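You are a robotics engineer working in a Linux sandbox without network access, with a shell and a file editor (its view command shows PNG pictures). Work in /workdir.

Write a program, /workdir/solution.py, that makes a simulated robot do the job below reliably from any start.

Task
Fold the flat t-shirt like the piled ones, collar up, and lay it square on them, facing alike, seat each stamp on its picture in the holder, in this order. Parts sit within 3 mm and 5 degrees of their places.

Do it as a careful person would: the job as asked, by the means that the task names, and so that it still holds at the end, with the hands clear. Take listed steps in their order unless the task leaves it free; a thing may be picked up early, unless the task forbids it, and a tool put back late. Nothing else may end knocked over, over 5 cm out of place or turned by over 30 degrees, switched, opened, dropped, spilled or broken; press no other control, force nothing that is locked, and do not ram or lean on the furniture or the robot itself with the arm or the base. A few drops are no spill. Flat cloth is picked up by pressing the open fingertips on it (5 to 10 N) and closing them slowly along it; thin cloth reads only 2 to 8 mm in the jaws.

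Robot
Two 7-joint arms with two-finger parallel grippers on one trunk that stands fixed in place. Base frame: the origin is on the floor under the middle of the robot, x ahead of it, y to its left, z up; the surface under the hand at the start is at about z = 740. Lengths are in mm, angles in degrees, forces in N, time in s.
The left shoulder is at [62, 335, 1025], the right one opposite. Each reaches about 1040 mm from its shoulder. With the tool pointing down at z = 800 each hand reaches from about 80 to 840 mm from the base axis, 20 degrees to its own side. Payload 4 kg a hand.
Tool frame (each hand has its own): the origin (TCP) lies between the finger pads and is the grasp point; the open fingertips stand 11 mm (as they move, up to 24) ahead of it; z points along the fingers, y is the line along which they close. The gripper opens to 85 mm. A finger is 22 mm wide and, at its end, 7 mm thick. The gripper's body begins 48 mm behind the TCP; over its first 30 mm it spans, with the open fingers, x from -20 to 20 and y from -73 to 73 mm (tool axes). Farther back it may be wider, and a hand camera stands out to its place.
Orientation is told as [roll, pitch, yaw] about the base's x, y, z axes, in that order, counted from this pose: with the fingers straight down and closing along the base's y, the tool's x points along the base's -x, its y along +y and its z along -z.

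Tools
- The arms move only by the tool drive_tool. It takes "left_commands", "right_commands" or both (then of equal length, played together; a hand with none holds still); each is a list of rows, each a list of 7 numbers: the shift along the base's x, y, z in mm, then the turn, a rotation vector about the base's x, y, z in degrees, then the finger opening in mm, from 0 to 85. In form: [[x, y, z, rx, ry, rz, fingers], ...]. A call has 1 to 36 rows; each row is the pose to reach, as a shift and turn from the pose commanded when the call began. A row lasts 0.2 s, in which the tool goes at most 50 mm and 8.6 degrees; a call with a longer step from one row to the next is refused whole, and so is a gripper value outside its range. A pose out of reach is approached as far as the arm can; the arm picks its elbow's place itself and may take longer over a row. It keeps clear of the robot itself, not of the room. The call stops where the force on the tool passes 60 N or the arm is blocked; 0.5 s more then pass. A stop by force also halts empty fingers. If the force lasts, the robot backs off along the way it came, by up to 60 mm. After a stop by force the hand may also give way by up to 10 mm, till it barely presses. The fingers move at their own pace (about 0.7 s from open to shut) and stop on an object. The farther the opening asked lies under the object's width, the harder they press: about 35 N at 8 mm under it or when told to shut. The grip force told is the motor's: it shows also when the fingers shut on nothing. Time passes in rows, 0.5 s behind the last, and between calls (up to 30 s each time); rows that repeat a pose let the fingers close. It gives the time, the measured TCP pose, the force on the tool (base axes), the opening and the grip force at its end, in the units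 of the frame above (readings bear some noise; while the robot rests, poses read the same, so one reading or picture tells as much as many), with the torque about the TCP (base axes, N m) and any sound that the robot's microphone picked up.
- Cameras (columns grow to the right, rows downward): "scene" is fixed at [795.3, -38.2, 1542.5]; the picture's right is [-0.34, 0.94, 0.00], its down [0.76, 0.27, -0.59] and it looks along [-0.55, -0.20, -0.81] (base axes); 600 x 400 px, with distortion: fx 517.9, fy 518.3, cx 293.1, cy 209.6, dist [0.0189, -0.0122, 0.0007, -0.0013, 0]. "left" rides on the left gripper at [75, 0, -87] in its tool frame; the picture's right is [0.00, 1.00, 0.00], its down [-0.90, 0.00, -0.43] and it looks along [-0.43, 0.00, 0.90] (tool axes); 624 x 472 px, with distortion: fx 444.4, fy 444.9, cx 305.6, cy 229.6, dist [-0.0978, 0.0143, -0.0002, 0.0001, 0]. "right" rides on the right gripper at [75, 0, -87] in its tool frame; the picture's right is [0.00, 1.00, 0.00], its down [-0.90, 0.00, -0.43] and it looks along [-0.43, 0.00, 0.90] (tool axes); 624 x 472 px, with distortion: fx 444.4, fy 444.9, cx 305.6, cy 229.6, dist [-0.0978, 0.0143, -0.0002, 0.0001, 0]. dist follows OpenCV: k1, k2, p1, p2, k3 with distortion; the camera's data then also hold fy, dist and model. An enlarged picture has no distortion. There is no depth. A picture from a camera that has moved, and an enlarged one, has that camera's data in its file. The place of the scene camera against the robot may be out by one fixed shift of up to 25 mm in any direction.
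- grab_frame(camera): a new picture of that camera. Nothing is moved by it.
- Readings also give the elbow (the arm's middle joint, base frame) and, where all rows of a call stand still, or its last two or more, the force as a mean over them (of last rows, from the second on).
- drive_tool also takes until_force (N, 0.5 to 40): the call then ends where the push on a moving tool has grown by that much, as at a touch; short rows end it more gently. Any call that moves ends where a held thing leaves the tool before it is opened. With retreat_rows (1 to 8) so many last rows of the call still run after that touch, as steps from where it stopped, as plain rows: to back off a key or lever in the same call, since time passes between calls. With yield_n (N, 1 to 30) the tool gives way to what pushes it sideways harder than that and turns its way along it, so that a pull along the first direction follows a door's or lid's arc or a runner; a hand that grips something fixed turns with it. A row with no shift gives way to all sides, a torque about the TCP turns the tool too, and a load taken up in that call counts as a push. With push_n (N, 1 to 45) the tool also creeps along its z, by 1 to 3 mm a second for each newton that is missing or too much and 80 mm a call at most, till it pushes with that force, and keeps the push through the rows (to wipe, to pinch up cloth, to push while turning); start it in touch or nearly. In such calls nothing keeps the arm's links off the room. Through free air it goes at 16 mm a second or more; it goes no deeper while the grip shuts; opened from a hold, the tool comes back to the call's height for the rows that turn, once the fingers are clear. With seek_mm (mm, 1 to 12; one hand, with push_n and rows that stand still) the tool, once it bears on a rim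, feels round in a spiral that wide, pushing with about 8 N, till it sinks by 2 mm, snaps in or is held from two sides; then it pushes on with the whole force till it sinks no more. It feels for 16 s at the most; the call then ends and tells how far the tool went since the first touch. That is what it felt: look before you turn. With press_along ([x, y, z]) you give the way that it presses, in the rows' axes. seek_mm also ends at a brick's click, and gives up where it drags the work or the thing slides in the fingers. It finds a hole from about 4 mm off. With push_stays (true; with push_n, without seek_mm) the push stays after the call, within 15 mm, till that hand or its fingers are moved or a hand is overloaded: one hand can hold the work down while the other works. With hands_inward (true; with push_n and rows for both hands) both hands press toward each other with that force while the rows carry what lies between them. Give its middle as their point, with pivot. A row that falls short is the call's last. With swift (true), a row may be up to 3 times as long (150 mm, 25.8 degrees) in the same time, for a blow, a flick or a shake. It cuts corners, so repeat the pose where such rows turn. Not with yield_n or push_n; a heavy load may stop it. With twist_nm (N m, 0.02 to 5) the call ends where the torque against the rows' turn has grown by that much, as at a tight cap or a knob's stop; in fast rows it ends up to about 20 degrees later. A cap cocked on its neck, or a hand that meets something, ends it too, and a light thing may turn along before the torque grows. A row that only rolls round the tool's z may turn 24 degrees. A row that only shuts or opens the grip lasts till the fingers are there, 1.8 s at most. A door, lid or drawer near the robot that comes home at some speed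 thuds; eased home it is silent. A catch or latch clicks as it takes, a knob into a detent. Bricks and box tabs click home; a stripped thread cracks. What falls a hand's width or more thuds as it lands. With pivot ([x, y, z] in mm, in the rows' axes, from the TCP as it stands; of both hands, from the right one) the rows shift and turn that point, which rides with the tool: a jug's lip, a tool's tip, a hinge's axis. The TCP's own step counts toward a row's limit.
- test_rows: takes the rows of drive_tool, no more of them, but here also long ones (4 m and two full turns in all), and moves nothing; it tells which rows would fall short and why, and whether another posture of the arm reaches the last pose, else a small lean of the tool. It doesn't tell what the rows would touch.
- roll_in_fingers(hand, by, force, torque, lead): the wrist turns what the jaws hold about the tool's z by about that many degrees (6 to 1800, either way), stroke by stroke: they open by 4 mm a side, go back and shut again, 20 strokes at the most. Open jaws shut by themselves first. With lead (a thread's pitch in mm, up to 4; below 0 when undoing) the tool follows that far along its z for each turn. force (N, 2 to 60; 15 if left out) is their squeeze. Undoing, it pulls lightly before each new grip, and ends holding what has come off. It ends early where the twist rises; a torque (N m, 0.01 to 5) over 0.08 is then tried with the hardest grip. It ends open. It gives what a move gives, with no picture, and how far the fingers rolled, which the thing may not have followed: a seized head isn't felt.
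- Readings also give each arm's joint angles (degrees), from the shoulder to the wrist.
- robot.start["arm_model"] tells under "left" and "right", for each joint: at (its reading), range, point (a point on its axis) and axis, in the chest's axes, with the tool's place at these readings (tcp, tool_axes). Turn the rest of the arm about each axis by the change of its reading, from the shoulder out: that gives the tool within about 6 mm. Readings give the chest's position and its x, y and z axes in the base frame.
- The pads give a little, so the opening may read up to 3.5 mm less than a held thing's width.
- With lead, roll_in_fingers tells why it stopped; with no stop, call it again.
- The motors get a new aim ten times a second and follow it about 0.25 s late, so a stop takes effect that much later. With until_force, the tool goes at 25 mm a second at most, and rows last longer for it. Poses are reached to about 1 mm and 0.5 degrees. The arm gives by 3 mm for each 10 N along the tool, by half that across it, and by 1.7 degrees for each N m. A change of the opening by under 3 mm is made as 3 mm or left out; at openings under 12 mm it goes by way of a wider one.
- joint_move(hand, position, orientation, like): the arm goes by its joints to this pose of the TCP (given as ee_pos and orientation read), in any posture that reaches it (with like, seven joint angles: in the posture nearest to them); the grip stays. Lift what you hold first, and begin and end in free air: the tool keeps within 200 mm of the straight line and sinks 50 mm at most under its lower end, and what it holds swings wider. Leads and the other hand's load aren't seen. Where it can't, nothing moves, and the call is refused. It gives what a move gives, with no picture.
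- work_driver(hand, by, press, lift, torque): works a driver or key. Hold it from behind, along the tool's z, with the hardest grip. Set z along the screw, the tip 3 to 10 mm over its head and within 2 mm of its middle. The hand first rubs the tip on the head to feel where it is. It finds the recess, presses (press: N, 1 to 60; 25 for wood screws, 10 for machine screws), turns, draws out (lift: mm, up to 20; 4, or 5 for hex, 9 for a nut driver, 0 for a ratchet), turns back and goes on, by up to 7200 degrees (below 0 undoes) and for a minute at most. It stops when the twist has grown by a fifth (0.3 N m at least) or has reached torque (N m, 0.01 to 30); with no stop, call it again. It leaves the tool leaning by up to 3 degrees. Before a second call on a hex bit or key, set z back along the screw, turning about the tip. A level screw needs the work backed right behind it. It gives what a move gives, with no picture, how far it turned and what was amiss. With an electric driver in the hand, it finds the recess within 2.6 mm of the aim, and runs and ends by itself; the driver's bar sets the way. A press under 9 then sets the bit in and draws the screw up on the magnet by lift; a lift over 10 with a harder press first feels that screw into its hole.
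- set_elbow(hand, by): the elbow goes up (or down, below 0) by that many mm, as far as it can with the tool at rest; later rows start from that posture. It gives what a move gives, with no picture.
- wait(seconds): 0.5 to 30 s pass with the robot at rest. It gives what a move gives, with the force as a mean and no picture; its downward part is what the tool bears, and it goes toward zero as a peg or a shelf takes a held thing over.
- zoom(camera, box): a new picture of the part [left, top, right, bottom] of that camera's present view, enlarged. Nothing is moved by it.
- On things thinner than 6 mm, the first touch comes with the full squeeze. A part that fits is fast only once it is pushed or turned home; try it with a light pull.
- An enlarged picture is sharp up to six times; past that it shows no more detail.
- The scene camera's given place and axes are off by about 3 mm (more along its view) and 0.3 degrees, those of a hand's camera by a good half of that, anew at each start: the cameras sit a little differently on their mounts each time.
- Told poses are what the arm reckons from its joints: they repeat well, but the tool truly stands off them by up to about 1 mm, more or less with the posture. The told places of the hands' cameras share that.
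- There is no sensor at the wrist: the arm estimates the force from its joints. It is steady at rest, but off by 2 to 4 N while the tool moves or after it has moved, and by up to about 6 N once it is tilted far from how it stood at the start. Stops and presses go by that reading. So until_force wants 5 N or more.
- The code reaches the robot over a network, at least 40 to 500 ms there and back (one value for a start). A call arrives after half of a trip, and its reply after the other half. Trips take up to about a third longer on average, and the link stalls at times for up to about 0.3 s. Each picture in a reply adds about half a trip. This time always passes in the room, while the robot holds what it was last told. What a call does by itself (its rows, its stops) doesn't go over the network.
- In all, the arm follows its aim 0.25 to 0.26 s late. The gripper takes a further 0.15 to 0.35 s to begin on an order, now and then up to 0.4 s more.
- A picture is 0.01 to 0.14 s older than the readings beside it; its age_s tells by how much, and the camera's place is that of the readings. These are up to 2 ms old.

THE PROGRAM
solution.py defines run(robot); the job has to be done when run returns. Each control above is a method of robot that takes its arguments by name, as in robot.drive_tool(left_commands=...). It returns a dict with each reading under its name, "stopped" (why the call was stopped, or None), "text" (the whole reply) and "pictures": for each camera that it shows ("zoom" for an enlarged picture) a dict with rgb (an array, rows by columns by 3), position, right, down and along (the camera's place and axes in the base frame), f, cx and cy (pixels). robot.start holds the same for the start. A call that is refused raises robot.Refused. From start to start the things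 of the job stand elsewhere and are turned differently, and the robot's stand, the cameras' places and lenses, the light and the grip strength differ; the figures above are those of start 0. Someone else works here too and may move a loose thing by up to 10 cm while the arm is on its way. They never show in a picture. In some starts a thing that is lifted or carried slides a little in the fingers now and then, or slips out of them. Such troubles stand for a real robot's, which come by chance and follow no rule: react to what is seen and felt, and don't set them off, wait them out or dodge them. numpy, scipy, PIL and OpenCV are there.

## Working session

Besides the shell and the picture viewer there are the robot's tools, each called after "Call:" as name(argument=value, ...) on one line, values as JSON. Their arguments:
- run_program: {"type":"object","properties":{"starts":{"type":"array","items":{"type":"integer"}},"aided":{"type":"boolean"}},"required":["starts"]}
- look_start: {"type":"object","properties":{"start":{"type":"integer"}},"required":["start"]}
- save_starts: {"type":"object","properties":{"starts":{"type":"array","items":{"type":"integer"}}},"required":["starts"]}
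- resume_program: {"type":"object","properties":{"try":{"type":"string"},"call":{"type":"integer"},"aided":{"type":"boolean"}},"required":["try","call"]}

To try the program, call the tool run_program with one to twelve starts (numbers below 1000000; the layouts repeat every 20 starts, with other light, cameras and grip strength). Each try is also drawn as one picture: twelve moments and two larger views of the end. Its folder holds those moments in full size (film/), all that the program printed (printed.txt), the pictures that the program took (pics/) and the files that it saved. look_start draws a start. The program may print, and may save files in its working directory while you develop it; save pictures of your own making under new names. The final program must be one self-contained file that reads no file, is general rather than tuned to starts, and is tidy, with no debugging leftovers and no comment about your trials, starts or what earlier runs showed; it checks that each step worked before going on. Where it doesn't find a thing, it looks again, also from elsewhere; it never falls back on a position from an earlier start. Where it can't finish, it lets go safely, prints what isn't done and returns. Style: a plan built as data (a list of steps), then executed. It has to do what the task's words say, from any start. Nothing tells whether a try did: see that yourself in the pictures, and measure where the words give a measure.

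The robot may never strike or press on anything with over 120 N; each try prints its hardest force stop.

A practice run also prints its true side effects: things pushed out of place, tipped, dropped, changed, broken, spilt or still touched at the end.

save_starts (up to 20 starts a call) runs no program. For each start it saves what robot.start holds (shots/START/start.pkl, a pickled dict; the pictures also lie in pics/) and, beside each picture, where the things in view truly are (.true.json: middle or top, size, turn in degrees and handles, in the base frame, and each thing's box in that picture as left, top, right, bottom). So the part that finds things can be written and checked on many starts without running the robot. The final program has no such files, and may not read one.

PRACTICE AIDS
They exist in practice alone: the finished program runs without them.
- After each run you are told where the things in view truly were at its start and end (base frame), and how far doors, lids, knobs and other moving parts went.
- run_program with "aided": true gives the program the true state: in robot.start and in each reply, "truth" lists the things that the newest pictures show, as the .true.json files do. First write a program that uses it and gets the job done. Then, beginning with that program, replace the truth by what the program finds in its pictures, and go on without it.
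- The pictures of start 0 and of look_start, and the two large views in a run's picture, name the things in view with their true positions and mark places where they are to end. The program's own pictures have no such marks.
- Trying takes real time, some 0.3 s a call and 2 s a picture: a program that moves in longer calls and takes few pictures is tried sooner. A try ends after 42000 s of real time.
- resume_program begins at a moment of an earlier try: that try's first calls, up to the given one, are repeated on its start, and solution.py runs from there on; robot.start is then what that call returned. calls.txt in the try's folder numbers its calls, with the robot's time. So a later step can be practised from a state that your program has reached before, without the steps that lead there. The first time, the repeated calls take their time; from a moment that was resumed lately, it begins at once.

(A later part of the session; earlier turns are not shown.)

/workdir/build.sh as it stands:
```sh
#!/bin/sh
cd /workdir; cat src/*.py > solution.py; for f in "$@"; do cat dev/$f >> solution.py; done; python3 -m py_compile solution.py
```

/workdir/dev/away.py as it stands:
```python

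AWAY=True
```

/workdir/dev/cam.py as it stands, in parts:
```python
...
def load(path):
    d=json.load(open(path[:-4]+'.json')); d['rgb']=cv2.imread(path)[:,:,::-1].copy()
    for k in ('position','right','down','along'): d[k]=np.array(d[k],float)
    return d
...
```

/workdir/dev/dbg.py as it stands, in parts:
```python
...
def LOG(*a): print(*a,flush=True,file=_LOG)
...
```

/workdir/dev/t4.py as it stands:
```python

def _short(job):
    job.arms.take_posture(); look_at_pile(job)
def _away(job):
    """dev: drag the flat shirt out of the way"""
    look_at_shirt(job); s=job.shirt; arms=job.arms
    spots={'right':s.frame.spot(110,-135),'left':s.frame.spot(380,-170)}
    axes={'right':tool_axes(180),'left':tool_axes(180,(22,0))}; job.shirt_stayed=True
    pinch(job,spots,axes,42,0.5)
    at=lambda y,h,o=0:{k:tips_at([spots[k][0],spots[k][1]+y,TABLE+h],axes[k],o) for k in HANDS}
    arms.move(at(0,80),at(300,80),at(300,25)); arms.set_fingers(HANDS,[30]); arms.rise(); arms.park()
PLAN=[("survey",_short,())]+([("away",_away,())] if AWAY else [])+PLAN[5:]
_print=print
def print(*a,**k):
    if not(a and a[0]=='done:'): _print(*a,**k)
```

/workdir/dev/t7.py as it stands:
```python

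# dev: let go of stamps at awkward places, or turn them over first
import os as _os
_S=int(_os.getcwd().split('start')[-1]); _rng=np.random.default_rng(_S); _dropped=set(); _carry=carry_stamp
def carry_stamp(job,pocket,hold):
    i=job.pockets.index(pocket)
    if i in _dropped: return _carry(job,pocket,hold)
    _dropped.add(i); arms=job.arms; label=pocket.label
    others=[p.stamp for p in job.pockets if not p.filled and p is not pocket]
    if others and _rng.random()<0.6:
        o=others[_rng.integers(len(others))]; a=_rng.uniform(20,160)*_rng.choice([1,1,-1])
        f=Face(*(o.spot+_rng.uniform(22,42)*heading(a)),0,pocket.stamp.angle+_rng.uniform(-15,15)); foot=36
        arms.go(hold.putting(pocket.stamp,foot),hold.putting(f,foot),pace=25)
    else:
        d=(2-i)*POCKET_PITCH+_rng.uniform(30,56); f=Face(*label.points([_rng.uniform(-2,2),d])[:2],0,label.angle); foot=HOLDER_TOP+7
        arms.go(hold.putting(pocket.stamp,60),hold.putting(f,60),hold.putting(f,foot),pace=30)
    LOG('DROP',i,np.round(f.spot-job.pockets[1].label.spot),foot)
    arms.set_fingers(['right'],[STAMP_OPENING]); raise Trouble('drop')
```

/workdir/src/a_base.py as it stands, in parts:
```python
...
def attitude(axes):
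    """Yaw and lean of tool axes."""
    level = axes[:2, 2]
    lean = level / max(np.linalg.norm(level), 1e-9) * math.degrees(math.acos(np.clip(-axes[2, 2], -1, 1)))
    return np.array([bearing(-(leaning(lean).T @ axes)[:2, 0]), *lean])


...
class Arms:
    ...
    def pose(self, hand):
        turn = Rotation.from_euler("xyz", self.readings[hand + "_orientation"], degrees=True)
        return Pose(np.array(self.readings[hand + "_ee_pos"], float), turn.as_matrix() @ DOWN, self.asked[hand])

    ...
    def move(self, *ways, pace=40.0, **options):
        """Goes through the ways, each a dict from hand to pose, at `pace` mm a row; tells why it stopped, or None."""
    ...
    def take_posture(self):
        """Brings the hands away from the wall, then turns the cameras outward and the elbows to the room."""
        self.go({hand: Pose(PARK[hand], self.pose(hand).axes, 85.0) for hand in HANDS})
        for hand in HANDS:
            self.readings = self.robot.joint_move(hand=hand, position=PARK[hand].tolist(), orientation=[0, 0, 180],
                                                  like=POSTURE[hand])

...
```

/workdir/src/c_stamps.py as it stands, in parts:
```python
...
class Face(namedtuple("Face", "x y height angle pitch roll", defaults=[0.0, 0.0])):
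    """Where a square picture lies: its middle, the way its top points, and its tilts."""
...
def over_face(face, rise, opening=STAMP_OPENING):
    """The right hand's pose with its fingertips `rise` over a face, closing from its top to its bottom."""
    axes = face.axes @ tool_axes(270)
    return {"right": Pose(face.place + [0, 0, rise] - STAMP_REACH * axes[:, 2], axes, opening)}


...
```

Call:
run_program(starts=[60,3,6,11,10,7,16,2], aided=true)

```text
start 60: the program ran to its end; ended at 296 s after 184 calls; force stops 0; side effects: none; picture: runs/025_start60/film.png
truly, at the start (base frame, mm): stamped yellow t-shirt middle [465.0, 134.0, 742.0], its own corners (two of the hem, then the upper outer ends) [[227.0, 291.0, 742.0], [240.0, -41.0, 742.0], [590.0, -113.0, 743.0], [569.0, 391.0, 743.0]], the middle of its top edge [668.0, 143.0, 742.0], 100% lying open; wooden coffee stamp middle [284.0, -156.0, 749.0], turned -69.0 degrees; wooden cup stamp middle [356.0, -164.0, 749.0], turned -75.0 degrees; wooden steam stamp middle [457.0, -136.0, 749.0], turned -107.0 degrees; blue stamp holder middle [560.0, -350.0, 747.0], turned -90.0 degrees; brown ink cube middle [670.0, -400.0, 749.0], turned -90.0 degrees; folded yellow t-shirt middle [352.0, -352.0, 771.0], turned -93.0 degrees; folded yellow t-shirt middle [362.0, -353.0, 750.0], turned -96.0 degrees
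truly, at the end (base frame, mm): stamped yellow t-shirt middle [466.0, 239.0, 746.0], its own corners (two of the hem, then the upper outer ends) [[231.0, 270.0, 742.0], [338.0, 238.0, 762.0], [600.0, 244.0, 752.0], [581.0, 345.0, 742.0]], the middle of its top edge [660.0, 172.0, 751.0], 51% lying open; wooden coffee stamp middle [561.0, -350.0, 757.0], turned -91.0 degrees; wooden cup stamp middle [561.0, -413.0, 757.0], turned -90.0 degrees; wooden steam stamp middle [561.0, -288.0, 757.0], turned -90.0 degrees; folded yellow t-shirt middle [352.0, -352.0, 771.0], turned -93.0 degrees; folded yellow t-shirt middle [362.0, -353.0, 750.0], turned -96.0 degrees; blue stamp holder middle [560.0, -350.0, 747.0], turned -90.0 degrees; brown ink cube middle [670.0, -400.0, 749.0], turned -90.0 degrees
trying again: drop
trying again: drop
trying again: drop

start 3: the program ran to its end; ended at 250 s after 152 calls; force stops 0; side effects: none; picture: runs/025_start3/film.png
truly, at the start (base frame, mm): stamped yellow t-shirt middle [618.0, 115.0, 742.0], its own corners (two of the hem, then the upper outer ends) [[382.0, 276.0, 742.0], [391.0, -57.0, 742.0], [739.0, -134.0, 742.0], [726.0, 370.0, 743.0]], the middle of its top edge [821.0, 120.0, 742.0], 100% lying open; wooden coffee stamp middle [372.0, -184.0, 749.0], turned -123.0 degrees; wooden cup stamp middle [460.0, -173.0, 749.0], turned -107.0 degrees; wooden steam stamp middle [550.0, -175.0, 749.0], turned -62.0 degrees; folded yellow t-shirt middle [465.0, -355.0, 771.0], turned -89.0 degrees; folded yellow t-shirt middle [475.0, -351.0, 750.0], turned -91.0 degrees; blue stamp holder middle [660.0, -350.0, 747.0], turned -90.0 degrees; brown ink cube middle [770.0, -400.0, 749.0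], turned -90.0 degrees
truly, at the end (base frame, mm): stamped yellow t-shirt middle [614.0, 208.0, 747.0], its own corners (two of the hem, then the upper outer ends) [[375.0, 238.0, 742.0], [470.0, 201.0, 768.0], [752.0, 213.0, 753.0], [722.0, 331.0, 742.0]], the middle of its top edge [808.0, 134.0, 749.0], 51% lying open; wooden coffee stamp middle [372.0, -184.0, 749.0], turned -123.0 degrees; wooden cup stamp middle [511.0, -33.0, 749.0], turned -97.0 degrees; wooden steam stamp middle [550.0, -175.0, 749.0], turned -62.0 degrees; folded yellow t-shirt middle [475.0, -351.0, 750.0], turned -91.0 degrees; folded yellow t-shirt middle [465.0, -355.0, 771.0], turned -89.0 degrees; blue stamp holder middle [660.0, -350.0, 747.0], turned -90.0 degrees
trying again: drop
stopped, since the stamp could not be seated
not done: seat the stamp of the right pocket; seat the stamp of the middle pocket; seat the stamp of the left pocket; check the stamps in the holder; take the hands clear

start 6: the program ran to its end; ended at 166 s after 77 calls; force stops 0; side effects: none; picture: runs/025_start6/film.png
truly, at the start (base frame, mm): stamped yellow t-shirt middle [591.0, 140.0, 742.0], its own corners (two of the hem, then the upper outer ends) [[370.0, 320.0, 742.0], [350.0, -13.0, 742.0], [691.0, -119.0, 743.0], [720.0, 385.0, 743.0]], the middle of its top edge [794.0, 128.0, 742.0], 100% lying open; wooden coffee stamp middle [366.0, -186.0, 749.0], turned -71.0 degrees; wooden cup stamp middle [435.0, -152.0, 749.0], turned -93.0 degrees; wooden steam stamp middle [546.0, -167.0, 749.0], turned -73.0 degrees; folded yellow t-shirt middle [458.0, -348.0, 771.0], turned -89.0 degrees; folded yellow t-shirt middle [468.0, -344.0, 750.0], turned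 -92.0 degrees; blue stamp holder middle [660.0, -350.0, 747.0], turned -90.0 degrees; brown ink cube middle [770.0, -400.0, 749.0], turned -90.0 degrees
truly, at the end (base frame, mm): stamped yellow t-shirt middle [581.0, 237.0, 746.0], its own corners (two of the hem, then the upper outer ends) [[365.0, 322.0, 742.0], [431.0, 235.0, 757.0], [711.0, 236.0, 750.0], [724.0, 339.0, 743.0]], the middle of its top edge [764.0, 149.0, 752.0], 48% lying open; wooden coffee stamp middle [366.0, -186.0, 749.0], turned -71.0 degrees; wooden cup stamp middle [557.0, -11.0, 749.0], turned -90.0 degrees; wooden steam stamp middle [547.0, -169.0, 749.0], turned -73.0 degrees; blue stamp holder middle [660.0, -350.0, 747.0], turned -90.0 degrees; folded yellow t-shirt middle [458.0, -348.0, 771.0], turned -89.0 degrees; folded yellow t-shirt middle [468.0, -344.0, 750.0], turned -92.0 degrees; brown ink cube middle [770.0, -400.0, 749.0], turned -90.0 degrees
trying again: drop
stopped, since a move ended early: stopped in row 11 (right hand): the arm was blocked (upper arm on something outside); the commanded pose is now the measured one
not done: seat the stamp of the right pocket; seat the stamp of the middle pocket; seat the stamp of the left pocket; check the stamps in the holder; take the hands clear

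start 11: the program ran to its end; ended at 301 s after 199 calls; force stops 0; side effects: none; picture: runs/025_start11/film.png
truly, at the start (base frame, mm): stamped yellow t-shirt middle [481.0, 20.0, 742.0], its own corners (two of the hem, then the upper outer ends) [[249.0, 187.0, 742.0], [250.0, -146.0, 742.0], [596.0, -232.0, 743.0], [596.0, 273.0, 743.0]], the middle of its top edge [684.0, 20.0, 742.0], 100% lying open; wooden coffee stamp middle [288.0, -182.0, 749.0], turned -112.0 degrees; wooden cup stamp middle [368.0, -222.0, 749.0], turned -92.0 degrees; wooden steam stamp middle [451.0, -185.0, 749.0], turned -74.0 degrees; folded yellow t-shirt middle [355.0, -395.0, 771.0], turned -93.0 degrees; folded yellow t-shirt middle [365.0, -395.0, 750.0], turned -96.0 degrees; blue stamp holder middle [560.0, -400.0, 747.0], turned -90.0 degrees; brown ink cube middle [670.0, -450.0, 749.0], turned -90.0 degrees
truly, at the end (base frame, mm): stamped yellow t-shirt middle [478.0, 126.0, 747.0], its own corners (two of the hem, then the upper outer ends) [[250.0, 181.0, 742.0], [337.0, 129.0, 759.0], [609.0, 124.0, 750.0], [606.0, 229.0, 742.0]], the middle of its top edge [668.0, 60.0, 746.0], 48% lying open; wooden coffee stamp middle [562.0, -401.0, 757.0], turned -90.0 degrees; wooden cup stamp middle [561.0, -463.0, 757.0], turned -91.0 degrees; wooden steam stamp middle [562.0, -339.0, 757.0], turned -90.0 degrees; folded yellow t-shirt middle [355.0, -395.0, 771.0], turned -93.0 degrees; folded yellow t-shirt middle [365.0, -395.0, 750.0], turned -96.0 degrees; blue stamp holder middle [562.0, -401.0, 747.0], turned -91.0 degrees; brown ink cube middle [670.0, -450.0, 749.0], turned -90.0 degrees
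trying again: drop
trying again: drop
trying again: drop

start 10: the program ran to its end; ended at 375 s after 207 calls; force stops 0; side effects: none; picture: runs/025_start10/film.png
truly, at the start (base frame, mm): stamped yellow t-shirt middle [581.0, 70.0, 742.0], its own corners (two of the hem, then the upper outer ends) [[349.0, 237.0, 742.0], [350.0, -96.0, 742.0], [696.0, -182.0, 743.0], [696.0, 323.0, 743.0]], the middle of its top edge [784.0, 70.0, 742.0], 100% lying open; wooden coffee stamp middle [348.0, -139.0, 749.0], turned -85.0 degrees; wooden cup stamp middle [425.0, -146.0, 749.0], turned -100.0 degrees; wooden steam stamp middle [544.0, -186.0, 749.0], turned -110.0 degrees; folded yellow t-shirt middle [447.0, -357.0, 771.0], turned -91.0 degrees; folded yellow t-shirt middle [458.0, -356.0, 750.0], turned -94.0 degrees; blue stamp holder middle [660.0, -350.0, 747.0], turned -90.0 degrees
truly, at the end (base frame, mm): stamped yellow t-shirt middle [576.0, 177.0, 747.0], its own corners (two of the hem, then the upper outer ends) [[344.0, 224.0, 742.0], [422.0, 180.0, 758.0], [713.0, 163.0, 752.0], [698.0, 284.0, 742.0]], the middle of its top edge [764.0, 101.0, 745.0], 48% lying open; wooden coffee stamp middle [661.0, -351.0, 757.0], turned -90.0 degrees; wooden cup stamp middle [660.0, -414.0, 757.0], turned -90.0 degrees; wooden steam stamp middle [660.0, -289.0, 757.0], turned -90.0 degrees; folded yellow t-shirt middle [447.0, -357.0, 771.0], turned -91.0 degrees; folded yellow t-shirt middle [458.0, -356.0, 750.0], turned -94.0 degrees; blue stamp holder middle [660.0, -351.0, 747.0], turned -90.0 degrees
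trying again: drop
trying again: the fingers missed the stamp
trying again: drop
trying again: drop

start 7: the program ran to its end; ended at 314 s after 193 calls; force stops 0; side effects: none; picture: runs/025_start7/film.png
truly, at the start (base frame, mm): stamped yellow t-shirt middle [516.0, 130.0, 742.0], its own corners (two of the hem, then the upper outer ends) [[276.0, 283.0, 742.0], [294.0, -49.0, 742.0], [644.0, -116.0, 743.0], [617.0, 388.0, 743.0]], the middle of its top edge [719.0, 141.0, 742.0], 100% lying open; wooden coffee stamp middle [324.0, -187.0, 749.0], turned -81.0 degrees; wooden cup stamp middle [393.0, -164.0, 749.0], turned -81.0 degrees; wooden steam stamp middle [477.0, -127.0, 749.0], turned -92.0 degrees; folded yellow t-shirt middle [390.0, -349.0, 771.0], turned -88.0 degrees; blue stamp holder middle [610.0, -350.0, 747.0], turned -90.0 degrees; folded yellow t-shirt middle [400.0, -344.0, 750.0], turned -91.0 degrees; brown ink cube middle [720.0, -400.0, 749.0], turned -90.0 degrees
truly, at the end (base frame, mm): stamped yellow t-shirt middle [516.0, 237.0, 746.0], its own corners (two of the hem, then the upper outer ends) [[275.0, 246.0, 742.0], [376.0, 227.0, 756.0], [656.0, 243.0, 751.0], [620.0, 342.0, 742.0]], the middle of its top edge [711.0, 176.0, 750.0], 51% lying open; wooden coffee stamp middle [611.0, -350.0, 757.0], turned -91.0 degrees; wooden cup stamp middle [609.0, -412.0, 757.0], turned -90.0 degrees; wooden steam stamp middle [610.0, -288.0, 757.0], turned -91.0 degrees; folded yellow t-shirt middle [390.0, -349.0, 771.0], turned -88.0 degrees; folded yellow t-shirt middle [400.0, -344.0, 750.0], turned -91.0 degrees; blue stamp holder middle [610.0, -350.0, 747.0], turned -90.0 degrees; brown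 ink cube middle [720.0, -400.0, 749.0], turned -90.0 degrees
trying again: drop
trying again: drop
trying again: the fingers missed the stamp
trying again: drop

start 16: the program ran to its end; ended at 405 s after 230 calls; force stops 0; side effects: none; picture: runs/025_start16/film.png
truly, at the start (base frame, mm): stamped yellow t-shirt middle [518.0, 141.0, 742.0], its own corners (two of the hem, then the upper outer ends) [[290.0, 311.0, 742.0], [284.0, -21.0, 742.0], [628.0, -113.0, 743.0], [637.0, 391.0, 743.0]], the middle of its top edge [721.0, 137.0, 742.0], 100% lying open; wooden coffee stamp middle [311.0, -168.0, 749.0], turned -76.0 degrees; wooden cup stamp middle [397.0, -143.0, 749.0], turned -69.0 degrees; wooden steam stamp middle [515.0, -126.0, 749.0], turned -93.0 degrees; folded yellow t-shirt middle [396.0, -346.0, 771.0], turned -88.0 degrees; folded yellow t-shirt middle [406.0, -342.0, 750.0], turned -91.0 degrees; blue stamp holder middle [610.0, -350.0, 747.0], turned -90.0 degrees; brown ink cube middle [720.0, -400.0, 749.0], turned -90.0 degrees
truly, at the end (base frame, mm): stamped yellow t-shirt middle [511.0, 251.0, 747.0], its own corners (two of the hem, then the upper outer ends) [[280.0, 299.0, 742.0], [354.0, 254.0, 758.0], [645.0, 234.0, 751.0], [636.0, 357.0, 742.0]], the middle of its top edge [697.0, 175.0, 749.0], 47% lying open; wooden coffee stamp middle [610.0, -350.0, 757.0], turned -90.0 degrees; wooden cup stamp middle [610.0, -412.0, 757.0], turned -90.0 degrees; wooden steam stamp middle [611.0, -288.0, 757.0], turned -90.0 degrees; folded yellow t-shirt middle [396.0, -346.0, 771.0], turned -88.0 degrees; folded yellow t-shirt middle [406.0, -342.0, 750.0], turned -91.0 degrees; blue stamp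 holder middle [610.0, -350.0, 747.0], turned -90.0 degrees; brown ink cube middle [720.0, -400.0, 749.0], turned -90.0 degrees
trying again: the fingers missed the stamp
trying again: drop
trying again: drop
trying again: drop
trying again: the stamp has slipped

start 2: the program ran to its end; ended at 196 s after 121 calls; force stops 0; side effects: none; picture: runs/025_start2/film.png
truly, at the start (base frame, mm): stamped yellow t-shirt middle [481.0, 70.0, 742.0], its own corners (two of the hem, then the upper outer ends) [[249.0, 237.0, 742.0], [250.0, -96.0, 742.0], [596.0, -182.0, 743.0], [596.0, 323.0, 743.0]], the middle of its top edge [684.0, 70.0, 742.0], 100% lying open; wooden coffee stamp middle [276.0, -163.0, 749.0], turned -91.0 degrees; wooden cup stamp middle [361.0, -182.0, 749.0], turned -90.0 degrees; wooden steam stamp middle [466.0, -166.0, 749.0], turned -100.0 degrees; folded yellow t-shirt middle [359.0, -340.0, 771.0], turned -97.0 degrees; blue stamp holder middle [560.0, -350.0, 747.0], turned -90.0 degrees; folded yellow t-shirt middle [369.0, -344.0, 750.0], turned -100.0 degrees; brown ink cube middle [670.0, -400.0, 749.0], turned -90.0 degrees
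truly, at the end (base frame, mm): 
trying again: drop
trying again: a move ended early: a hand fell short of its aim
trying again: a move ended early: a hand fell short of its aim
trying again: a move ended early: a hand fell short of its aim
trying again: a move ended early: a hand fell short of its aim
trying again: a move ended early: a hand fell short of its aim
trying again: a move ended early: a hand fell short of its aim
trying again: a move ended early: a hand fell short of its aim
trying again: a move ended early: a hand fell short of its aim
stopped, since the stamp could not be seated
not done: seat the stamp of the right pocket; seat the stamp of the middle pocket; seat the stamp of the left pocket; check the stamps in the holder; take the hands clear
```

```bash
cd /workdir; for s in 3 6 2; do echo "== $s"; awk '/DROP/{c++} c>=1' runs/025_start$s/dbg.txt | grep -vE "find_sta|rise" | cut -c1-140 | head -$([ $s = 3 ] && echo 48 || echo 42) | tail -n +5; done
```

```text
== 3
  #hover t82 w237 r 461 -173 812 F 0 2 -0 op 57.2 E 236 -154 1364 j7 80 
measure None 0.06
rubber [ 328. -153.] [47. 24.] 65
  #measure_ t89 w245 r 397 -154 913 F 1 2 -0 op 85.1 E 53 -169 1414 j7 -2 
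rubber [ 329. -153.] [46. 17.] 64
grasp [ 332. -153.   28. -116.    0.  -30.] False
  #grip_sta t92 w247 r 331 -152 784 F -0 3 1 op 57.2 E 292 -103 1293 j7 6 
  #grip_sta t94 w248 r 331 -153 755 F -0 4 1 op 57.2 E 308 -99 1274 j7 8 
  #grip_sta t95 w248 r 331 -153 755 F -0 4 1 op 44.9 E 308 -99 1274 j7 8 
  #set_down t96 w250 r 331 -104 783 F -1 2 0 op 36.1 E 275 -82 1288 j7 -0 stopped in row 5 (right hand): the held thing left the tool; the c
  #set_down t97 w250 r 331 -103 783 F -1 2 1 op 57.2 E 275 -82 1288 j7 -0 
  #set_down t98 w251 r 331 -104 829 F 0 3 2 op 57.2 E 253 -98 1318 j7 -5 
  #measure_ t102 w253 r 395 -153 914 F 0 1 2 op 85.1 E 63 -200 1425 j7 -12 
rubber [ 320. -108.] [39. 40.] 67
  #measure_ t104 w254 r 393 -107 914 F -0 1 -0 op 85.1 E 61 -167 1413 j7 -16 
rubber [ 320. -107.] [39. 40.] 67
grasp [ 320. -107.   19.  -23.    0.  -30.] False
  #grip_sta t107 w257 r 319 -108 776 F 0 0 2 op 57.2 E 181 -27 1291 j7 35 
  #grip_sta t108 w258 r 319 -108 745 F -0 4 1 op 57.2 E 187 -14 1272 j7 36 
  #grip_sta t110 w259 r 319 -108 745 F -1 4 2 op 44.9 E 187 -15 1273 j7 36 
  #set_down t111 w260 r 364 -71 771 F -1 1 1 op 36.1 E 209 -14 1259 j7 35 stopped in row 4 (right hand): the held thing left the tool; the c
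  #set_down t112 w260 r 364 -71 770 F -1 0 1 op 57.2 E 209 -14 1259 j7 35 
  #set_down t113 w261 r 364 -71 816 F 1 0 0 op 57.2 E 200 -31 1285 j7 34 
  #measure_ t118 w264 r 394 -107 915 F 1 0 1 op 85.1 E 70 -184 1419 j7 -19 
rubber [339. -85.] [39. 39.] 0
  #measure_ t120 w265 r 397 -84 913 F 2 1 1 op 85.1 E 64 -167 1413 j7 -22 
rubber [339. -85.] [39. 39.] 1
grasp [339. -85.  19.   1.   0. -30.] False
  #grip_sta t123 w268 r 338 -86 775 F 1 1 1 op 57.2 E 161 -29 1301 j7 41 
  #grip_sta t125 w269 r 339 -86 745 F -0 4 1 op 57.2 E 171 -16 1282 j7 40 
  #grip_sta t126 w270 r 339 -86 746 F 0 4 1 op 44.9 E 171 -16 1283 j7 40 
  #set_down t128 w272 r 499 -36 770 F 2 2 1 op 36.1 E 269 -16 1212 j7 50 stopped in row 9 (right hand): the held thing left the tool; the co
  #set_down t130 w272 r 499 -36 770 F 2 1 1 op 57.2 E 268 -16 1212 j7 50 
  #set_down t131 w273 r 499 -36 815 F 2 1 2 op 57.2 E 262 -27 1236 j7 51 
  #measure_ t135 w275 r 396 -84 913 F 2 1 0 op 85.1 E 68 -177 1417 j7 -24 
rubber [437. -39.] [39. 39.] 1
  #measure_ t137 w277 r 419 -39 908 F 1 -0 1 op 84.7 E 45 -134 1397 j7 -33 
rubber [437. -39.] [39. 39.] 1
grasp [437. -39.  19.   1.   0. -30.] False
  #grip_sta t141 w280 r 437 -39 775 F 1 0 0 op 56.8 E 231 -21 1253 j7 45 
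  #grip_sta t142 w281 r 437 -41 745 F 0 2 0 op 56.8 E 238 -13 1237 j7 44 
  #grip_sta t144 w281 r 437 -41 745 F 0 2 0 op 44.9 E 238 -13 1237 j7 44 
  #set_down t145 w283 r 502 -25 770 F 2 0 0 op 44.9 E 276 -20 1210 j7 48 
  #set_down t146 w284 r 502 -25 770 F 1 0 0 op 57.2 E 276 -20 1211 j7 48 
== 6
  #hover t86 w222 r 437 -155 812 F -1 -0 -1 op 56.7 E 237 -201 1384 j7 75 
measure None 0.11
rubber [ 563. -113.] [44.  5.] 38
  #measure_ t94 w232 r 542 -115 907 F -0 -2 -1 op 84.8 E 153 -155 1396 j7 -13 
rubber [ 561. -115.] [42.  3.] 37
grasp [ 561. -115.   24. -143.    0.  -30.] False
  #grip_sta t97 w234 r 559 -114 780 F 1 -0 -1 op 56.7 E 399 -201 1239 j7 -35 
  #grip_sta t99 w236 r 559 -114 753 F -1 1 -1 op 56.7 E 407 -198 1224 j7 -33 stopped in row 4 (right hand): the force on the tool changed by
  #grip_sta t100 w236 r 560 -115 757 F -1 1 -3 op 56.7 E 406 -199 1226 j7 -33 
  #grip_sta t101 w237 r 560 -115 756 F -1 0 -2 op 44.8 E 406 -199 1225 j7 -33 
  #set_down t108 w242 r 554 -43 779 F -1 -0 -0 op 44.8 E 314 -36 1187 j7 52 
  #set_down t109 w243 r 554 -43 779 F -1 -0 0 op 56.7 E 314 -36 1187 j7 52 
  #set_down t112 w245 r 555 -42 805 F -2 -1 1 op 56.7 E 396 -130 1181 j7 32 
  #measure_ t117 w247 r 539 -116 908 F 1 -2 -0 op 84.8 E 233 -298 1407 j7 -69 
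  #hover t125 w254 r 549 -13 812 F -1 -1 -2 op 56.7 E 419 -284 1240 j7 43 
measure [ 549.5  -11.3   22.4 -163.4   -0.2   -0.1] 0.99
grasp [550. -13.  19.  17.   0.   0.] False
  #grip_sta t126 w256 r 550 -13 775 F -1 -0 0 op 56.7 E 428 -279 1222 j7 42 
  #grip_sta t128 w257 r 550 -12 745 F -2 -1 0 op 56.7 E 435 -275 1208 j7 41 
  #grip_sta t130 w258 r 550 -13 745 F -2 -1 0 op 44.8 E 435 -275 1208 j7 41 
  #set_down t134 w262 r 555 -12 770 F 0 0 -1 op 44.8 E 393 -232 1262 j7 -52 
  #set_down t136 w264 r 555 -10 745 F -1 -2 5 op 44.8 E 400 -223 1248 j7 -53 
  #set_down t138 w265 r 555 -10 745 F -0 -1 0 op 56.7 E 400 -223 1249 j7 -53 
  #set_down t139 w265 r 555 -11 788 F -1 -1 -2 op 56.7 E 387 -230 1270 j7 -52 
  #hover t143 w267 r 554 -10 811 F -0 -1 0 op 56.7 E 414 -272 1246 j7 29 
measure [557.4 -11.   22.1  89.8   0.7   0. ] 0.99
grasp [557. -13.  19.  -0.   0.   0.] False
  #grip_sta t145 w269 r 557 -12 775 F -1 0 -1 op 57.2 E 423 -269 1229 j7 28 
  #grip_sta t147 w270 r 558 -13 745 F 0 -1 0 op 56.7 E 430 -268 1216 j7 28 
  #grip_sta t149 w271 r 558 -13 745 F -0 -1 0 op 44.8 E 430 -268 1216 j7 28 
  #set_down t153 w275 r 555 -11 770 F -2 -1 0 op 44.8 E 391 -226 1263 j7 -51 
  #set_down t155 w276 r 555 -11 746 F -1 -2 5 op 44.8 E 398 -223 1251 j7 -52 
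  #set_down t156 w277 r 555 -12 745 F -1 -2 -0 op 56.7 E 398 -223 1251 j7 -52 
  #set_down t158 w278 r 555 -11 788 F -0 -1 -1 op 56.7 E 385 -229 1272 j7 -51 
  #hover t162 w280 r 555 -11 811 F 0 -1 0 op 56.7 E 411 -271 1249 j7 29 
measure [558.5 -12.4  22.6  -0.    0.2  -0. ] 0.99
  #hover t165 w283 r 620 -259 867 F -1 0 -0 op 56.7 E 375 -439 1282 j7 54 stopped in row 11 (right hand): the arm was blocked (upper arm on 
== 2
  #hover t86 w249 r 358 -182 812 F -1 -1 0 op 56.8 E 188 -212 1408 j7 83 
measure None 0.25
rubber [295. -65.] [39. 39.] 16
  #measure_ t96 w259 r 389 -66 915 F -1 -0 0 op 84.8 E 84 -175 1415 j7 -27 
rubber [294. -66.] [39. 39.] 16
grasp [294. -65.  19.  16.   0. -30.] False
  #grip_sta t100 w262 r 295 -67 776 F -0 -1 2 op 56.8 E 130 -41 1322 j7 37 
  #grip_sta t102 w263 r 294 -66 745 F 0 -1 2 op 56.8 E 132 -21 1301 j7 37 
  #grip_sta t104 w264 r 295 -66 745 F 0 -2 1 op 44.8 E 131 -21 1302 j7 37 
  #set_down t109 w269 r 449 -0 770 F 0 -1 3 op 44.8 E 393 -121 1176 j7 11 
  #set_down t111 w270 r 449 -0 770 F 0 -1 2 op 57.2 E 393 -121 1176 j7 11 
  #set_down t112 w271 r 449 -0 770 F 0 -1 2 op 57.2 E 393 -121 1176 j7 11 
  #measure_ t116 w273 r 388 -66 916 F -0 1 -0 op 85.2 E 222 -312 1413 j7 -74 
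rubber [453.   2.] [39. 39.] 83
  #measure_ t118 w275 r 432 1 907 F -0 -2 1 op 85.2 E 238 -244 1396 j7 -96 
rubber [453.   2.] [39. 39.] 83
grasp [453.   2.  19.  -7.   0. -30.] False
  #grip_sta t122 w278 r 452 2 784 F 0 -2 2 op 57.2 E 390 -129 1192 j7 2 
  #grip_sta t126 w280 r 453 1 745 F -0 -1 2 op 57.2 E 323 -53 1202 j7 24 
  #grip_sta t128 w282 r 453 1 746 F 0 -1 2 op 44.8 E 323 -53 1202 j7 24 
  #set_down t133 w286 r 456 2 770 F 0 -2 -0 op 44.8 E 167 77 1035 j7 74 
  #set_down t135 w287 r 456 2 770 F 0 -2 -0 op 56.8 E 167 77 1035 j7 74 
  #set_down t136 w287 r 456 2 770 F 0 -1 -0 op 56.8 E 167 77 1035 j7 74 
  #measure_ t138 w289 r 456 2 770 F 0 -2 -0 op 85.2 E 167 77 1035 j7 74 
rubber [454.   5.] [40. 43.] 0
grasp [454.   5.  19.   0.   0. -30.] False
  #grip_sta t140 w290 r 456 2 770 F 0 -1 -0 op 56.8 E 167 77 1035 j7 74 
  #grip_sta t141 w291 r 454 4 745 F 1 -1 2 op 56.8 E 154 80 1034 j7 76 
  #grip_sta t143 w292 r 455 4 745 F 1 -1 2 op 44.8 E 154 80 1034 j7 76 
  #set_down t144 w293 r 454 3 758 F -0 -1 1 op 44.8 E 151 81 1043 j7 77 
  #set_down t145 w294 r 454 4 758 F -0 -1 2 op 57.2 E 151 81 1043 j7 77 
  #set_down t146 w295 r 454 4 759 F 0 -0 2 op 57.2 E 151 81 1044 j7 77 
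  #measure_ t148 w296 r 454 4 759 F 0 -0 2 op 85.2 E 151 81 1044 j7 77 
rubber [452.   5.] [43. 40.] 89
  #measure_ t150 w298 r 454 4 759 F 0 -0 2 op 85.2 E 151 81 1044 j7 77 
rubber [452.   5.] [43. 40.] 89
grasp [452.  11.  22.  -1.   0. -30.] False
  #grip_sta t152 w300 r 454 4 759 F 0 -0 2 op 57.2 E 151 81 1044 j7 77 
```

```bash
cd /workdir; cat dev/kin.py; python3 - <<'E'
import pickle,glob
s=pickle.load(open('shots/0/start.pkl','rb'))
for j in s['arm_model']['right']['joints'] if 'joints' in s['arm_model']['right'] else [s['arm_model']['right']]: print(j)
E
awk '/DROP/{c++} c>=1' runs/025_start3/dbg.txt | grep -E "^(grasp|measure|rubber)|left the|set_down" | cut -c1-110 | tail -n +20 | head -40
```

```text
import pickle,numpy as np
from scipy.spatial.transform import Rotation as Rot
from scipy.optimize import least_squares
M=pickle.load(open('/workdir/shots/0/start.pkl','rb'))['arm_model']
def fk(h,q):
    m=M[h]; P=np.array(m['point']+[m['tcp']],float); A=np.array(m['axis']); T=np.array(m['tool_axes']).T
    for i in range(7):
        R=Rot.from_rotvec(A[i]/np.linalg.norm(A[i])*np.radians(q[i]-m['at'][i])).as_matrix()
        P[i+1:]=(P[i+1:]-P[i])@R.T+P[i]; A[i+1:]=A[i+1:]@R.T; T=R@T
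    return P+[0,0,1024.8],T
def ik(h,p,R,q0):
    lo,hi=np.array(M[h]['range']).T
    def f(q):
        P,T=fk(h,q); return np.r_[P[-1]-p,Rot.from_matrix(T@R.T).as_rotvec()*300,0.02*q[2],0.02*q[4]]
    r=least_squares(f,np.clip(q0,lo+1,hi-1),bounds=(lo,hi)); return r.x,np.linalg.norm(r.fun[:6])
{'at': [23.51, 20.01, 49.86, 92.54, -15.87, 74.82, -151.13], 'range': [[-175.0, 175.0], [-126.0, 126.0], [-175.0, 175.0], [2.0, 145.0], [-175.0, 175.0], [-117.0, 117.0], [-175.0, 175.0]], 'point': [[60.0, -330.0, -128.4], [62.1, -334.9, 0.0], [130.7, -312.0, 197.7], [199.3, -277.7, 393.7], [378.1, -369.0, 337.4], [467.8, -418.1, 309.6], [468.0, -417.6, 142.2]], 'axis': [[0.0, 0.0, 1.0], [-0.399, 0.917, 0.0], [-0.3138, -0.1365, -0.9396], [0.4015, 0.8777, -0.2616], [-0.8457, 0.4649, 0.2621], [0.4823, 0.876, 0.0023], [-0.0009, -0.0021, 1.0]], 'slides': [False, False, False, False, False, False, False], 'tcp': [468.1, -417.3, 0.1], 'tool_axes': [[-1.0, -0.0005, -0.0009], [-0.0005, 1.0, 0.0021], [0.0009, 0.0021, -1.0]]}
  #set_down t130 w272 r 499 -36 770 F 2 1 1 op 57.2 E 268 -16 1212 j7 50 
  #set_down t131 w273 r 499 -36 815 F 2 1 2 op 57.2 E 262 -27 1236 j7 51 
rubber [437. -39.] [39. 39.] 1
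rubber [437. -39.] [39. 39.] 1
grasp [437. -39.  19.   1.   0. -30.] False
  #set_down t145 w283 r 502 -25 770 F 2 0 0 op 44.9 E 276 -20 1210 j7 48 
  #set_down t146 w284 r 502 -25 770 F 1 0 0 op 57.2 E 276 -20 1211 j7 48 
  #set_down t147 w284 r 502 -25 771 F 1 -1 1 op 57.2 E 276 -20 1211 j7 48 
rubber [503. -25.] [39. 40.] 89
rubber [504. -25.] [39. 39.] 0
grasp [504. -25.  19.   0.   0. -30.] False
  #set_down t162 w294 r 503 -27 770 F 2 0 0 op 45.1 E 318 -57 1215 j7 38 
  #set_down t163 w295 r 503 -27 770 F 2 0 1 op 57.2 E 318 -57 1215 j7 38 
  #set_down t164 w296 r 503 -27 772 F 2 1 1 op 57.2 E 317 -57 1216 j7 38 
rubber [501. -30.] [40. 40.] 85
grasp [501. -30.  19.  -5.   0. -30.] False
  #set_down t178 w304 r 503 -31 771 F 0 1 1 op 44.9 E 386 -120 1189 j7 21 
  #set_down t179 w305 r 503 -31 771 F -0 1 2 op 57.2 E 386 -120 1189 j7 21 
  #set_down t181 w306 r 503 -31 808 F 1 2 1 op 57.2 E 416 -155 1165 j7 15 
rubber [503. -30.] [40. 39.] 86
grasp [503. -30.  19.  -4.   0. -30.] False
  #set_down t193 w314 r 506 -31 770 F 1 1 1 op 44.9 E 421 -150 1145 j7 15 
  #set_down t194 w315 r 507 -31 770 F 1 1 1 op 57.2 E 421 -150 1145 j7 15 
  #set_down t195 w315 r 506 -31 771 F 1 1 1 op 57.2 E 421 -150 1146 j7 15 
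rubber [507. -29.] [40. 39.] 86
grasp [507. -29.  19.  -4.   0. -30.] False
  #set_down t206 w323 r 510 -30 771 F -1 2 0 op 45.1 E 421 -149 1145 j7 16 
  #set_down t208 w324 r 511 -30 771 F -0 2 1 op 57.2 E 421 -149 1145 j7 16 
  #set_down t208 w324 r 511 -30 772 F -1 2 1 op 57.2 E 421 -150 1145 j7 16 
rubber [511. -30.] [40. 39.] 88
grasp [511. -30.  19.  -2.   0. -30.] False
  #set_down t220 w332 r 514 -32 771 F 1 2 0 op 44.9 E 422 -151 1143 j7 17 
  #set_down t221 w332 r 514 -32 771 F 1 2 0 op 57.2 E 422 -151 1143 j7 17 
  #set_down t222 w333 r 514 -32 771 F 1 2 0 op 57.2 E 422 -151 1143 j7 17 
rubber [508. -31.] [40. 40.] 80
grasp [508. -31.  19. -10.   0. -30.] False
  #set_down t233 w340 r 509 -33 762 F 2 3 -0 op 45.1 E 425 -151 1134 j7 12 
  #set_down t234 w341 r 509 -33 762 F 3 3 0 op 57.2 E 425 -150 1134 j7 12 
  #set_down t235 w341 r 509 -33 763 F 3 3 -0 op 57.2 E 424 -150 1134 j7 12 
rubber [506. -34.] [40. 40.] 83
```

```bash
cd /workdir; cat > dev/t8.py <<'E'

def _k(job):
    arms=job.arms; arms.take_posture()
    for spot,ang,r0,r1 in [((500,-20),0,-30,60),((620,-60),0,-30,60),((560,-100),-90,-30,60),((560,-100),-45,-30,60)]:
        f=Face(*spot,120,ang,0,r0)
        LOG('CASE',spot,ang)
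        arms.move(over_face(f,0))
        for r in (0,30,r1):
            st=arms.move(over_face(f._replace(roll=r),0)); LOG(r,st,np.round(arms.readings['right_joint angles']),np.round(attitude(arms.pose('right').axes)),arms.readings['text'][:200].replace('\n',' ') if st else '')
        arms.move(over_face(f._replace(roll=0),60)); LOG(np.round(arms.readings['right_joint angles']))
        arms.take_posture()
PLAN=[('k',_k,())]
E
./build.sh dbg.py t8.py; sed -n 60,75p runs/025_start3/calls.txt
```

```text
60 112.2 s drive_tool
61 113.4 s drive_tool
62 115.0 s drive_tool
63 117.9 s drive_tool
64 117.9 s grab_frame
65 118.8 s drive_tool
66 119.5 s drive_tool
67 119.6 s grab_frame
68 123.0 s drive_tool
69 124.8 s drive_tool
70 126.2 s drive_tool
71 128.4 s drive_tool
72 129.6 s drive_tool
73 130.8 s drive_tool
74 131.6 s drive_tool
75 134.9 s drive_tool
```

Call:
run_program(starts=[3], aided=true)

```text
start 3: the program ran to its end; ended at 93 s after 35 calls; force stops 0; side effects: none; picture: runs/026_start3/film.png
truly, at the start (base frame, mm): stamped yellow t-shirt middle [618.0, 115.0, 742.0], its own corners (two of the hem, then the upper outer ends) [[382.0, 276.0, 742.0], [391.0, -57.0, 742.0], [739.0, -134.0, 742.0], [726.0, 370.0, 743.0]], the middle of its top edge [821.0, 120.0, 742.0], 100% lying open; wooden coffee stamp middle [372.0, -184.0, 749.0], turned -123.0 degrees; wooden cup stamp middle [460.0, -173.0, 749.0], turned -107.0 degrees; wooden steam stamp middle [550.0, -175.0, 749.0], turned -62.0 degrees; folded yellow t-shirt middle [465.0, -355.0, 771.0], turned -89.0 degrees; folded yellow t-shirt middle [475.0, -351.0, 750.0], turned -91.0 degrees; blue stamp holder middle [660.0, -350.0, 747.0], turned -90.0 degrees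; brown ink cube middle [770.0, -400.0, 749.0], turned -90.0 degrees
truly, at the end (base frame, mm): stamped yellow t-shirt middle [618.0, 115.0, 742.0], its own corners (two of the hem, then the upper outer ends) [[382.0, 276.0, 742.0], [391.0, -57.0, 742.0], [739.0, -134.0, 742.0], [726.0, 370.0, 743.0]], the middle of its top edge [821.0, 120.0, 742.0], 100% lying open; wooden coffee stamp middle [372.0, -184.0, 749.0], turned -123.0 degrees; wooden cup stamp middle [460.0, -173.0, 749.0], turned -107.0 degrees; wooden steam stamp middle [550.0, -175.0, 749.0], turned -62.0 degrees; folded yellow t-shirt middle [465.0, -355.0, 771.0], turned -89.0 degrees; folded yellow t-shirt middle [475.0, -351.0, 750.0], turned -91.0 degrees; blue stamp holder middle [660.0, -350.0, 747.0], turned -90.0 degrees
done: k
```

```bash
cd /workdir; grep -v "^  #take" runs/026_start3/dbg.txt | cut -c1-330
```

```text
CASE (500, -20) 0
  #_k t22 w13 r 492 -60 887 F 2 2 1 op 57.2 E 248 -79 1306 j7 38 
  #_k t24 w15 r 500 -20 857 F 1 1 2 op 57.2 E 267 -160 1349 j7 60 
0 None [41. 39. 10. 81. -7. 60. 60.] [-90.   0.  -0.] 
  #_k t26 w16 r 500 -19 858 F -0 4 2 op 57.2 E 302 -291 1367 j7 97 
30 None [ 10.  36. -11. 100. -35.  40.  97.] [-90.  -0.  30.] 
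  #_k t28 w17 r 500 -16 859 F -0 4 1 op 57.2 E 368 -427 1294 j7 138 stopped in row 5 (right hand): the arm was blocked (upper arm on something outside); the commanded pose is now the measured one
60 stopped in row 5 (right hand): the arm was blocked (upper arm on something outside); the commanded pose is now the measured one [-16.  51. -31. 107. -60.  39. 138.] [-90.   0.  57.] time_s: 28.4 left_ee_pos: [479.9, 199.6, 1079.8] left_orientation: [-0.2, 0.1, 179.9] left_force: [0.8, 1.9, 0.2] left_ft_torque: [-0.45, 0.09, 0
  #_k t31 w19 r 500 -20 918 F 2 1 -0 op 57.2 E 253 -178 1366 j7 59 
[39. 36.  8. 76. -5. 69. 59.]
CASE (620, -60) 0
  #_k t43 w27 r 620 -61 857 F 2 3 0 op 57.2 E 360 -70 1164 j7 60 
  #_k t45 w28 r 621 -60 859 F 0 1 2 op 57.2 E 343 -171 1292 j7 69 
0 None [30. 50. 11. 59. -8. 72. 69.] [-90.   0.  -0.] 
  #_k t47 w30 r 619 -59 858 F 0 2 -1 op 57.2 E 364 -300 1314 j7 96 
30 None [  7.  47.  -7.  76. -30.  55.  96.] [-90.  -0.  30.] 
  #_k t48 w30 r 621 -58 859 F -1 3 0 op 57.2 E 406 -430 1242 j7 126 
60 None [-15.  59. -25.  82. -50.  56. 126.] [-90.   0.  60.] 
  #_k t51 w32 r 620 -61 918 F 0 -2 2 op 57.2 E 337 -184 1306 j7 68 
[29. 48.  8. 52. -7. 80. 68.]
CASE (560, -100) -90
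  #_k t62 w39 r 559 -100 859 F -1 4 2 op 57.2 E 420 -169 1171 j7 -13 
  #_k t64 w40 r 561 -101 859 F -0 1 1 op 57.2 E 276 -125 1322 j7 -4 
0 None [ 45.  44.  38.  79. -28.  66.  -4.] [180.  -0.   0.] 
  #_k t65 w40 r 560 -100 858 F 0 1 -0 op 57.2 E 169 -111 1367 j7 -5 
30 None [ 65.  35.  44. 113. -30.  16.  -5.] [180.  30.  -0.] 
  #_k t67 w42 r 562 -100 858 F 4 2 0 op 57.2 E 157 -36 1310 j7 -20 
60 None [ 73.  47.  36. 133. -34. -39. -20.] [-180.   60.    0.] 
  #_k t70 w43 r 560 -101 919 F -0 0 -1 op 57.2 E 271 -172 1353 j7 -13 
[ 38.  38.  25.  74. -16.  72. -13.]
CASE (560, -100) -45
  #_k t78 w49 r 560 -101 858 F 2 3 2 op 57.2 E 393 -114 1164 j7 24 
  #_k t79 w50 r 560 -99 859 F -1 0 -0 op 57.2 E 287 -160 1336 j7 34 
0 None [ 38.  42.  24.  79. -18.  63.  34.] [-135.   -0.    0.] 
  #_k t81 w51 r 561 -100 858 F -0 2 -1 op 57.2 E 259 -285 1393 j7 70 
30 None [ 14.  29.  -3. 112. -46.  17.  70.] [-135.   21.   21.] 
  #_k t83 w52 r 560 -99 858 F -0 0 0 op 57.2 E 307 -430 1350 j7 91 stopped in row 3 (right hand): the arm was blocked (upper arm on something outside); the commanded pose is now the measured one
60 stopped in row 3 (right hand): the arm was blocked (upper arm on something outside); the commanded pose is now the measured one [-20.  40. -48. 121. -54. -10.  91.] [-134.   28.   28.] time_s: 83.4 left_ee_pos: [480.1, 199.7, 1080.1] left_orientation: [-0.2, 0.1, 179.9] left_force: [0.5, 1.3, 0.3] left_ft_torque: [-0.22, -0.0
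  #_k t86 w54 r 560 -100 919 F 0 2 1 op 57.2 E 267 -157 1348 j7 35 
[ 41.  39.  31.  73. -20.  73.  35.]
```

```bash
cd /workdir; for s in 60 11 10 7 16; do echo "== $s"; grep -E "^(grasp|DROP|way)|left the|grip_sta.*(op 36|op 3[0-9]|op 5[0-3]|op 4[6-9]|stopped)" runs/025_start$s/dbg.txt | cut -c1-100 | sed 's/  */ /g'| tr '\n' ';' | sed 's/;DROP/\nDROP/g; s/grasp //g'; echo; done; python3 - <<'E'
import pickle
print([tuple(round(v) for v in pickle.load(open(f'shots/{s}/start.pkl','rb'))['left_ee_pos']) for s in range(20)])
E
```

```text
== 60
[ 357. -163. 19. 15. 0. 0.] True
DROP 0 [-239. 214.] 36;[ 321. -127. 26. -75. 0. 0.] False;[380. -71. 19. -0. 0. 0.] True;way [[380.0, -71.0], [420.0, -41.0], [561.0, -41.0], [561.0, -220.0]] 22.0;[ 283. -155. 19. 21. 0. 0.] True
DROP 1 [-131. 200.] 36;[ 411. -156. 27. -75. 0. 0.] False;[413. -71. 19. -0. 0. 0.] True;way [[413.0, -71.0], [413.0, -39.0], [562.0, -39.0], [562.0, -220.0]] 22.0;[ 458. -135. 19. -17. 0. 0.] True
DROP 2 [ -2. 110.] 22.0;[ 560. -236. 27. -0. 0. 0.] False;[ 553. -184. 19. 1. 0. 0.] True;way [[553.0, -184.0], [553.0, -179.0], [561.0, -179.0], [561.0, -220.0]] 22.0;
== 11
[ 367. -223. 19. -2. 0. 0.] True
DROP 0 [-115. 236.] 36;[ 404. -161. 25. -96. 0. 0.] False;[ 411. -115. 19. 0. 0. 0.] True;way [[411.0, -115.0], [451.0, -90.0], [519.0, -90.0], [559.0, -272.0]] 22.0;[ 287. -183. 19. -22. 0. -6.] False;[ 393. -113. 19. -0. 0. 0.] True
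DROP 1 [-2. 94.] 22.0;[ 558. -310. 26. -0. 0. 0.] False;[ 553. -211. 19. -0. 0. 0.] True;way [[553.0, -211.0], [553.0, -231.0], [561.0, -231.0], [561.0, -272.0]] 22.0;[ 451. -187. 19. 17. 0. 0.] True
DROP 2 [ 2. 117.] 22.0;[ 562. -281. 24. -1. 0. 0.] False;[ 553. -220. 19. -0. 0. 0.] True;way [[553.0, -220.0], [553.0, -231.0], [561.0, -231.0], [561.0, -273.0]] 22.0;
== 10
[ 423. -147. 19. -10. 0. 0.] True
DROP 0 [ 3. 97.] 22.0;[ 661. -241. 26. -0. 0. 0.] False;[ 661. -192. 19. -0. 0. 0.] True;way [[661.0, -192.0], [661.0, -200.0], [658.0, -200.0], [658.0, -222.0]] 22.0;[ 345. -141. 19. 5. 0. 0.] True; #grip_sta t171 w325 r 345 -141 745 F -1 1 3 op 36.0 E 245 -183 1373 j7 75 ;[ 366. -200. 19. 10. 0. 0.] True
DROP 1 [-119. 200.] 36;[ 523. -143. 25. 21. 0. 0.] False;[ 521. -115. 19. -0. 0. 0.] True;way [[521.0, -115.0], [521.0, -101.0], [618.0, -101.0], [658.0, -222.0]] 22.0;[ 540. -189. 19. -19. 0. 0.] True
DROP 2 [ 2. 103.] 22.0;[ 660. -240. 26. 0. 0. 0.] False;[ 661. -192. 19. -0. 0. 0.] True;way [[661.0, -192.0], [661.0, -201.0], [658.0, -201.0], [658.0, -223.0]] 22.0;
== 7
[ 394. -162. 19. 9. 0. 0.] True
DROP 0 [ -1. 118.] 22.0;[ 610. -227. 26. -0. 0. 0.] False;[ 613. -175. 19. -0. 0. 0.] True;way [[613.0, -175.0], [613.0, -181.0], [611.0, -181.0], [611.0, -219.0]] 22.0;[ 325. -185. 19. 9. 0. 0.] True
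DROP 1 [-121. 241.] 36;[ 525. -115. 29. 9. 0. 0.] False; #grip_sta t182 w307 r 525 -115 757 F 2 1 2 op 36.4 E 336 -216 1321 j7 73 ;[ 523. -115. 19. -84. 0. 0.] False;[ 570. -107. 19. -0. 0. 0.] True;way [[570.0, -107.0], [610.0, -179.0], [612.0, -179.0], [612.0, -220.0]] 22.0;[ 475. -126. 19. -1. 0. 0.] True
DROP 2 [ -0. 113.] 22.0;[ 613. -232. 30. 1. 0. 0.] False;[ 613. -181. 19. -0. 0. 0.] True;way [[613.0, -181.0], [613.0, -199.0], [612.0, -199.0], [612.0, -220.0]] 22.0;
== 16
[ 395. -141. 19. 21. 0. 0.] True; #grip_sta t84 w319 r 395 -141 745 F -1 1 1 op 36.1 E 257 -170 1360 j7 101 ;[ 440. -194. 19. 19. 0. 0.] True
DROP 0 [-71. 239.] 36;[560. -97. 25. -83. 0. 0.] False;[579. -80. 19. 0. 0. 0.] True;way [[579.0, -80.0], [579.0, -78.0], [609.0, -78.0], [609.0, -218.0]] 22.0;[ 310. -166. 19. 14. 0. 0.] True
DROP 1 [-112. 237.] 36;[496. -83. 22. 3. 0. 0.] False; #set_down t237 w441 r 477 -44 784 F -2 1 -0 op 33.9 E 268 -134 1334 j7 68 stopped in row 7 (right ;[ 462. -105. 19. -112. 0. 0.] False;[ 415. -100. 19. -0. 0. 0.] True;way [[415.0, -100.0], [455.0, -37.0], [610.0, -37.0], [610.0, -218.0]] 22.0;[ 513. -123. 19. -3. 0. 0.] True
DROP 2 [ 1. 97.] 22.0;[ 611. -238. 24. -0. 0. 0.] False;[ 617. -176. 19. 0. 0. 0.] True;way [[617.0, -176.0], [617.0, -177.0], [609.0, -177.0], [609.0, -218.0]] 22.0; #set_down t366 w558 r 610 -218 768 F -1 -1 -1 op 36.1 E 365 -235 1299 j7 87 stopped in row 1 (righ;[ 612. -217. 19. -3. 0. 0.] True;way [[612.0, -217.0], [612.0, -217.0], [609.0, -217.0], [609.0, -218.0]] 22.0;
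[(538, 74, 1077), (457, 49, 1018), (533, 103, 988), (446, 111, 1044), (376, 24, 1055), (450, 91, 1037), (526, 137, 1008), (459, 35, 984), (375, 34, 1043), (532, 109, 1005), (374, 37, 1059), (376, 1, 1014), (542, 41, 1067), (453, 77, 1051), (532, 113, 999), (376, -10, 1018), (449, 98, 1057), (458, 42, 979), (456, 61, 1022), (539, 70, 1082)]
```

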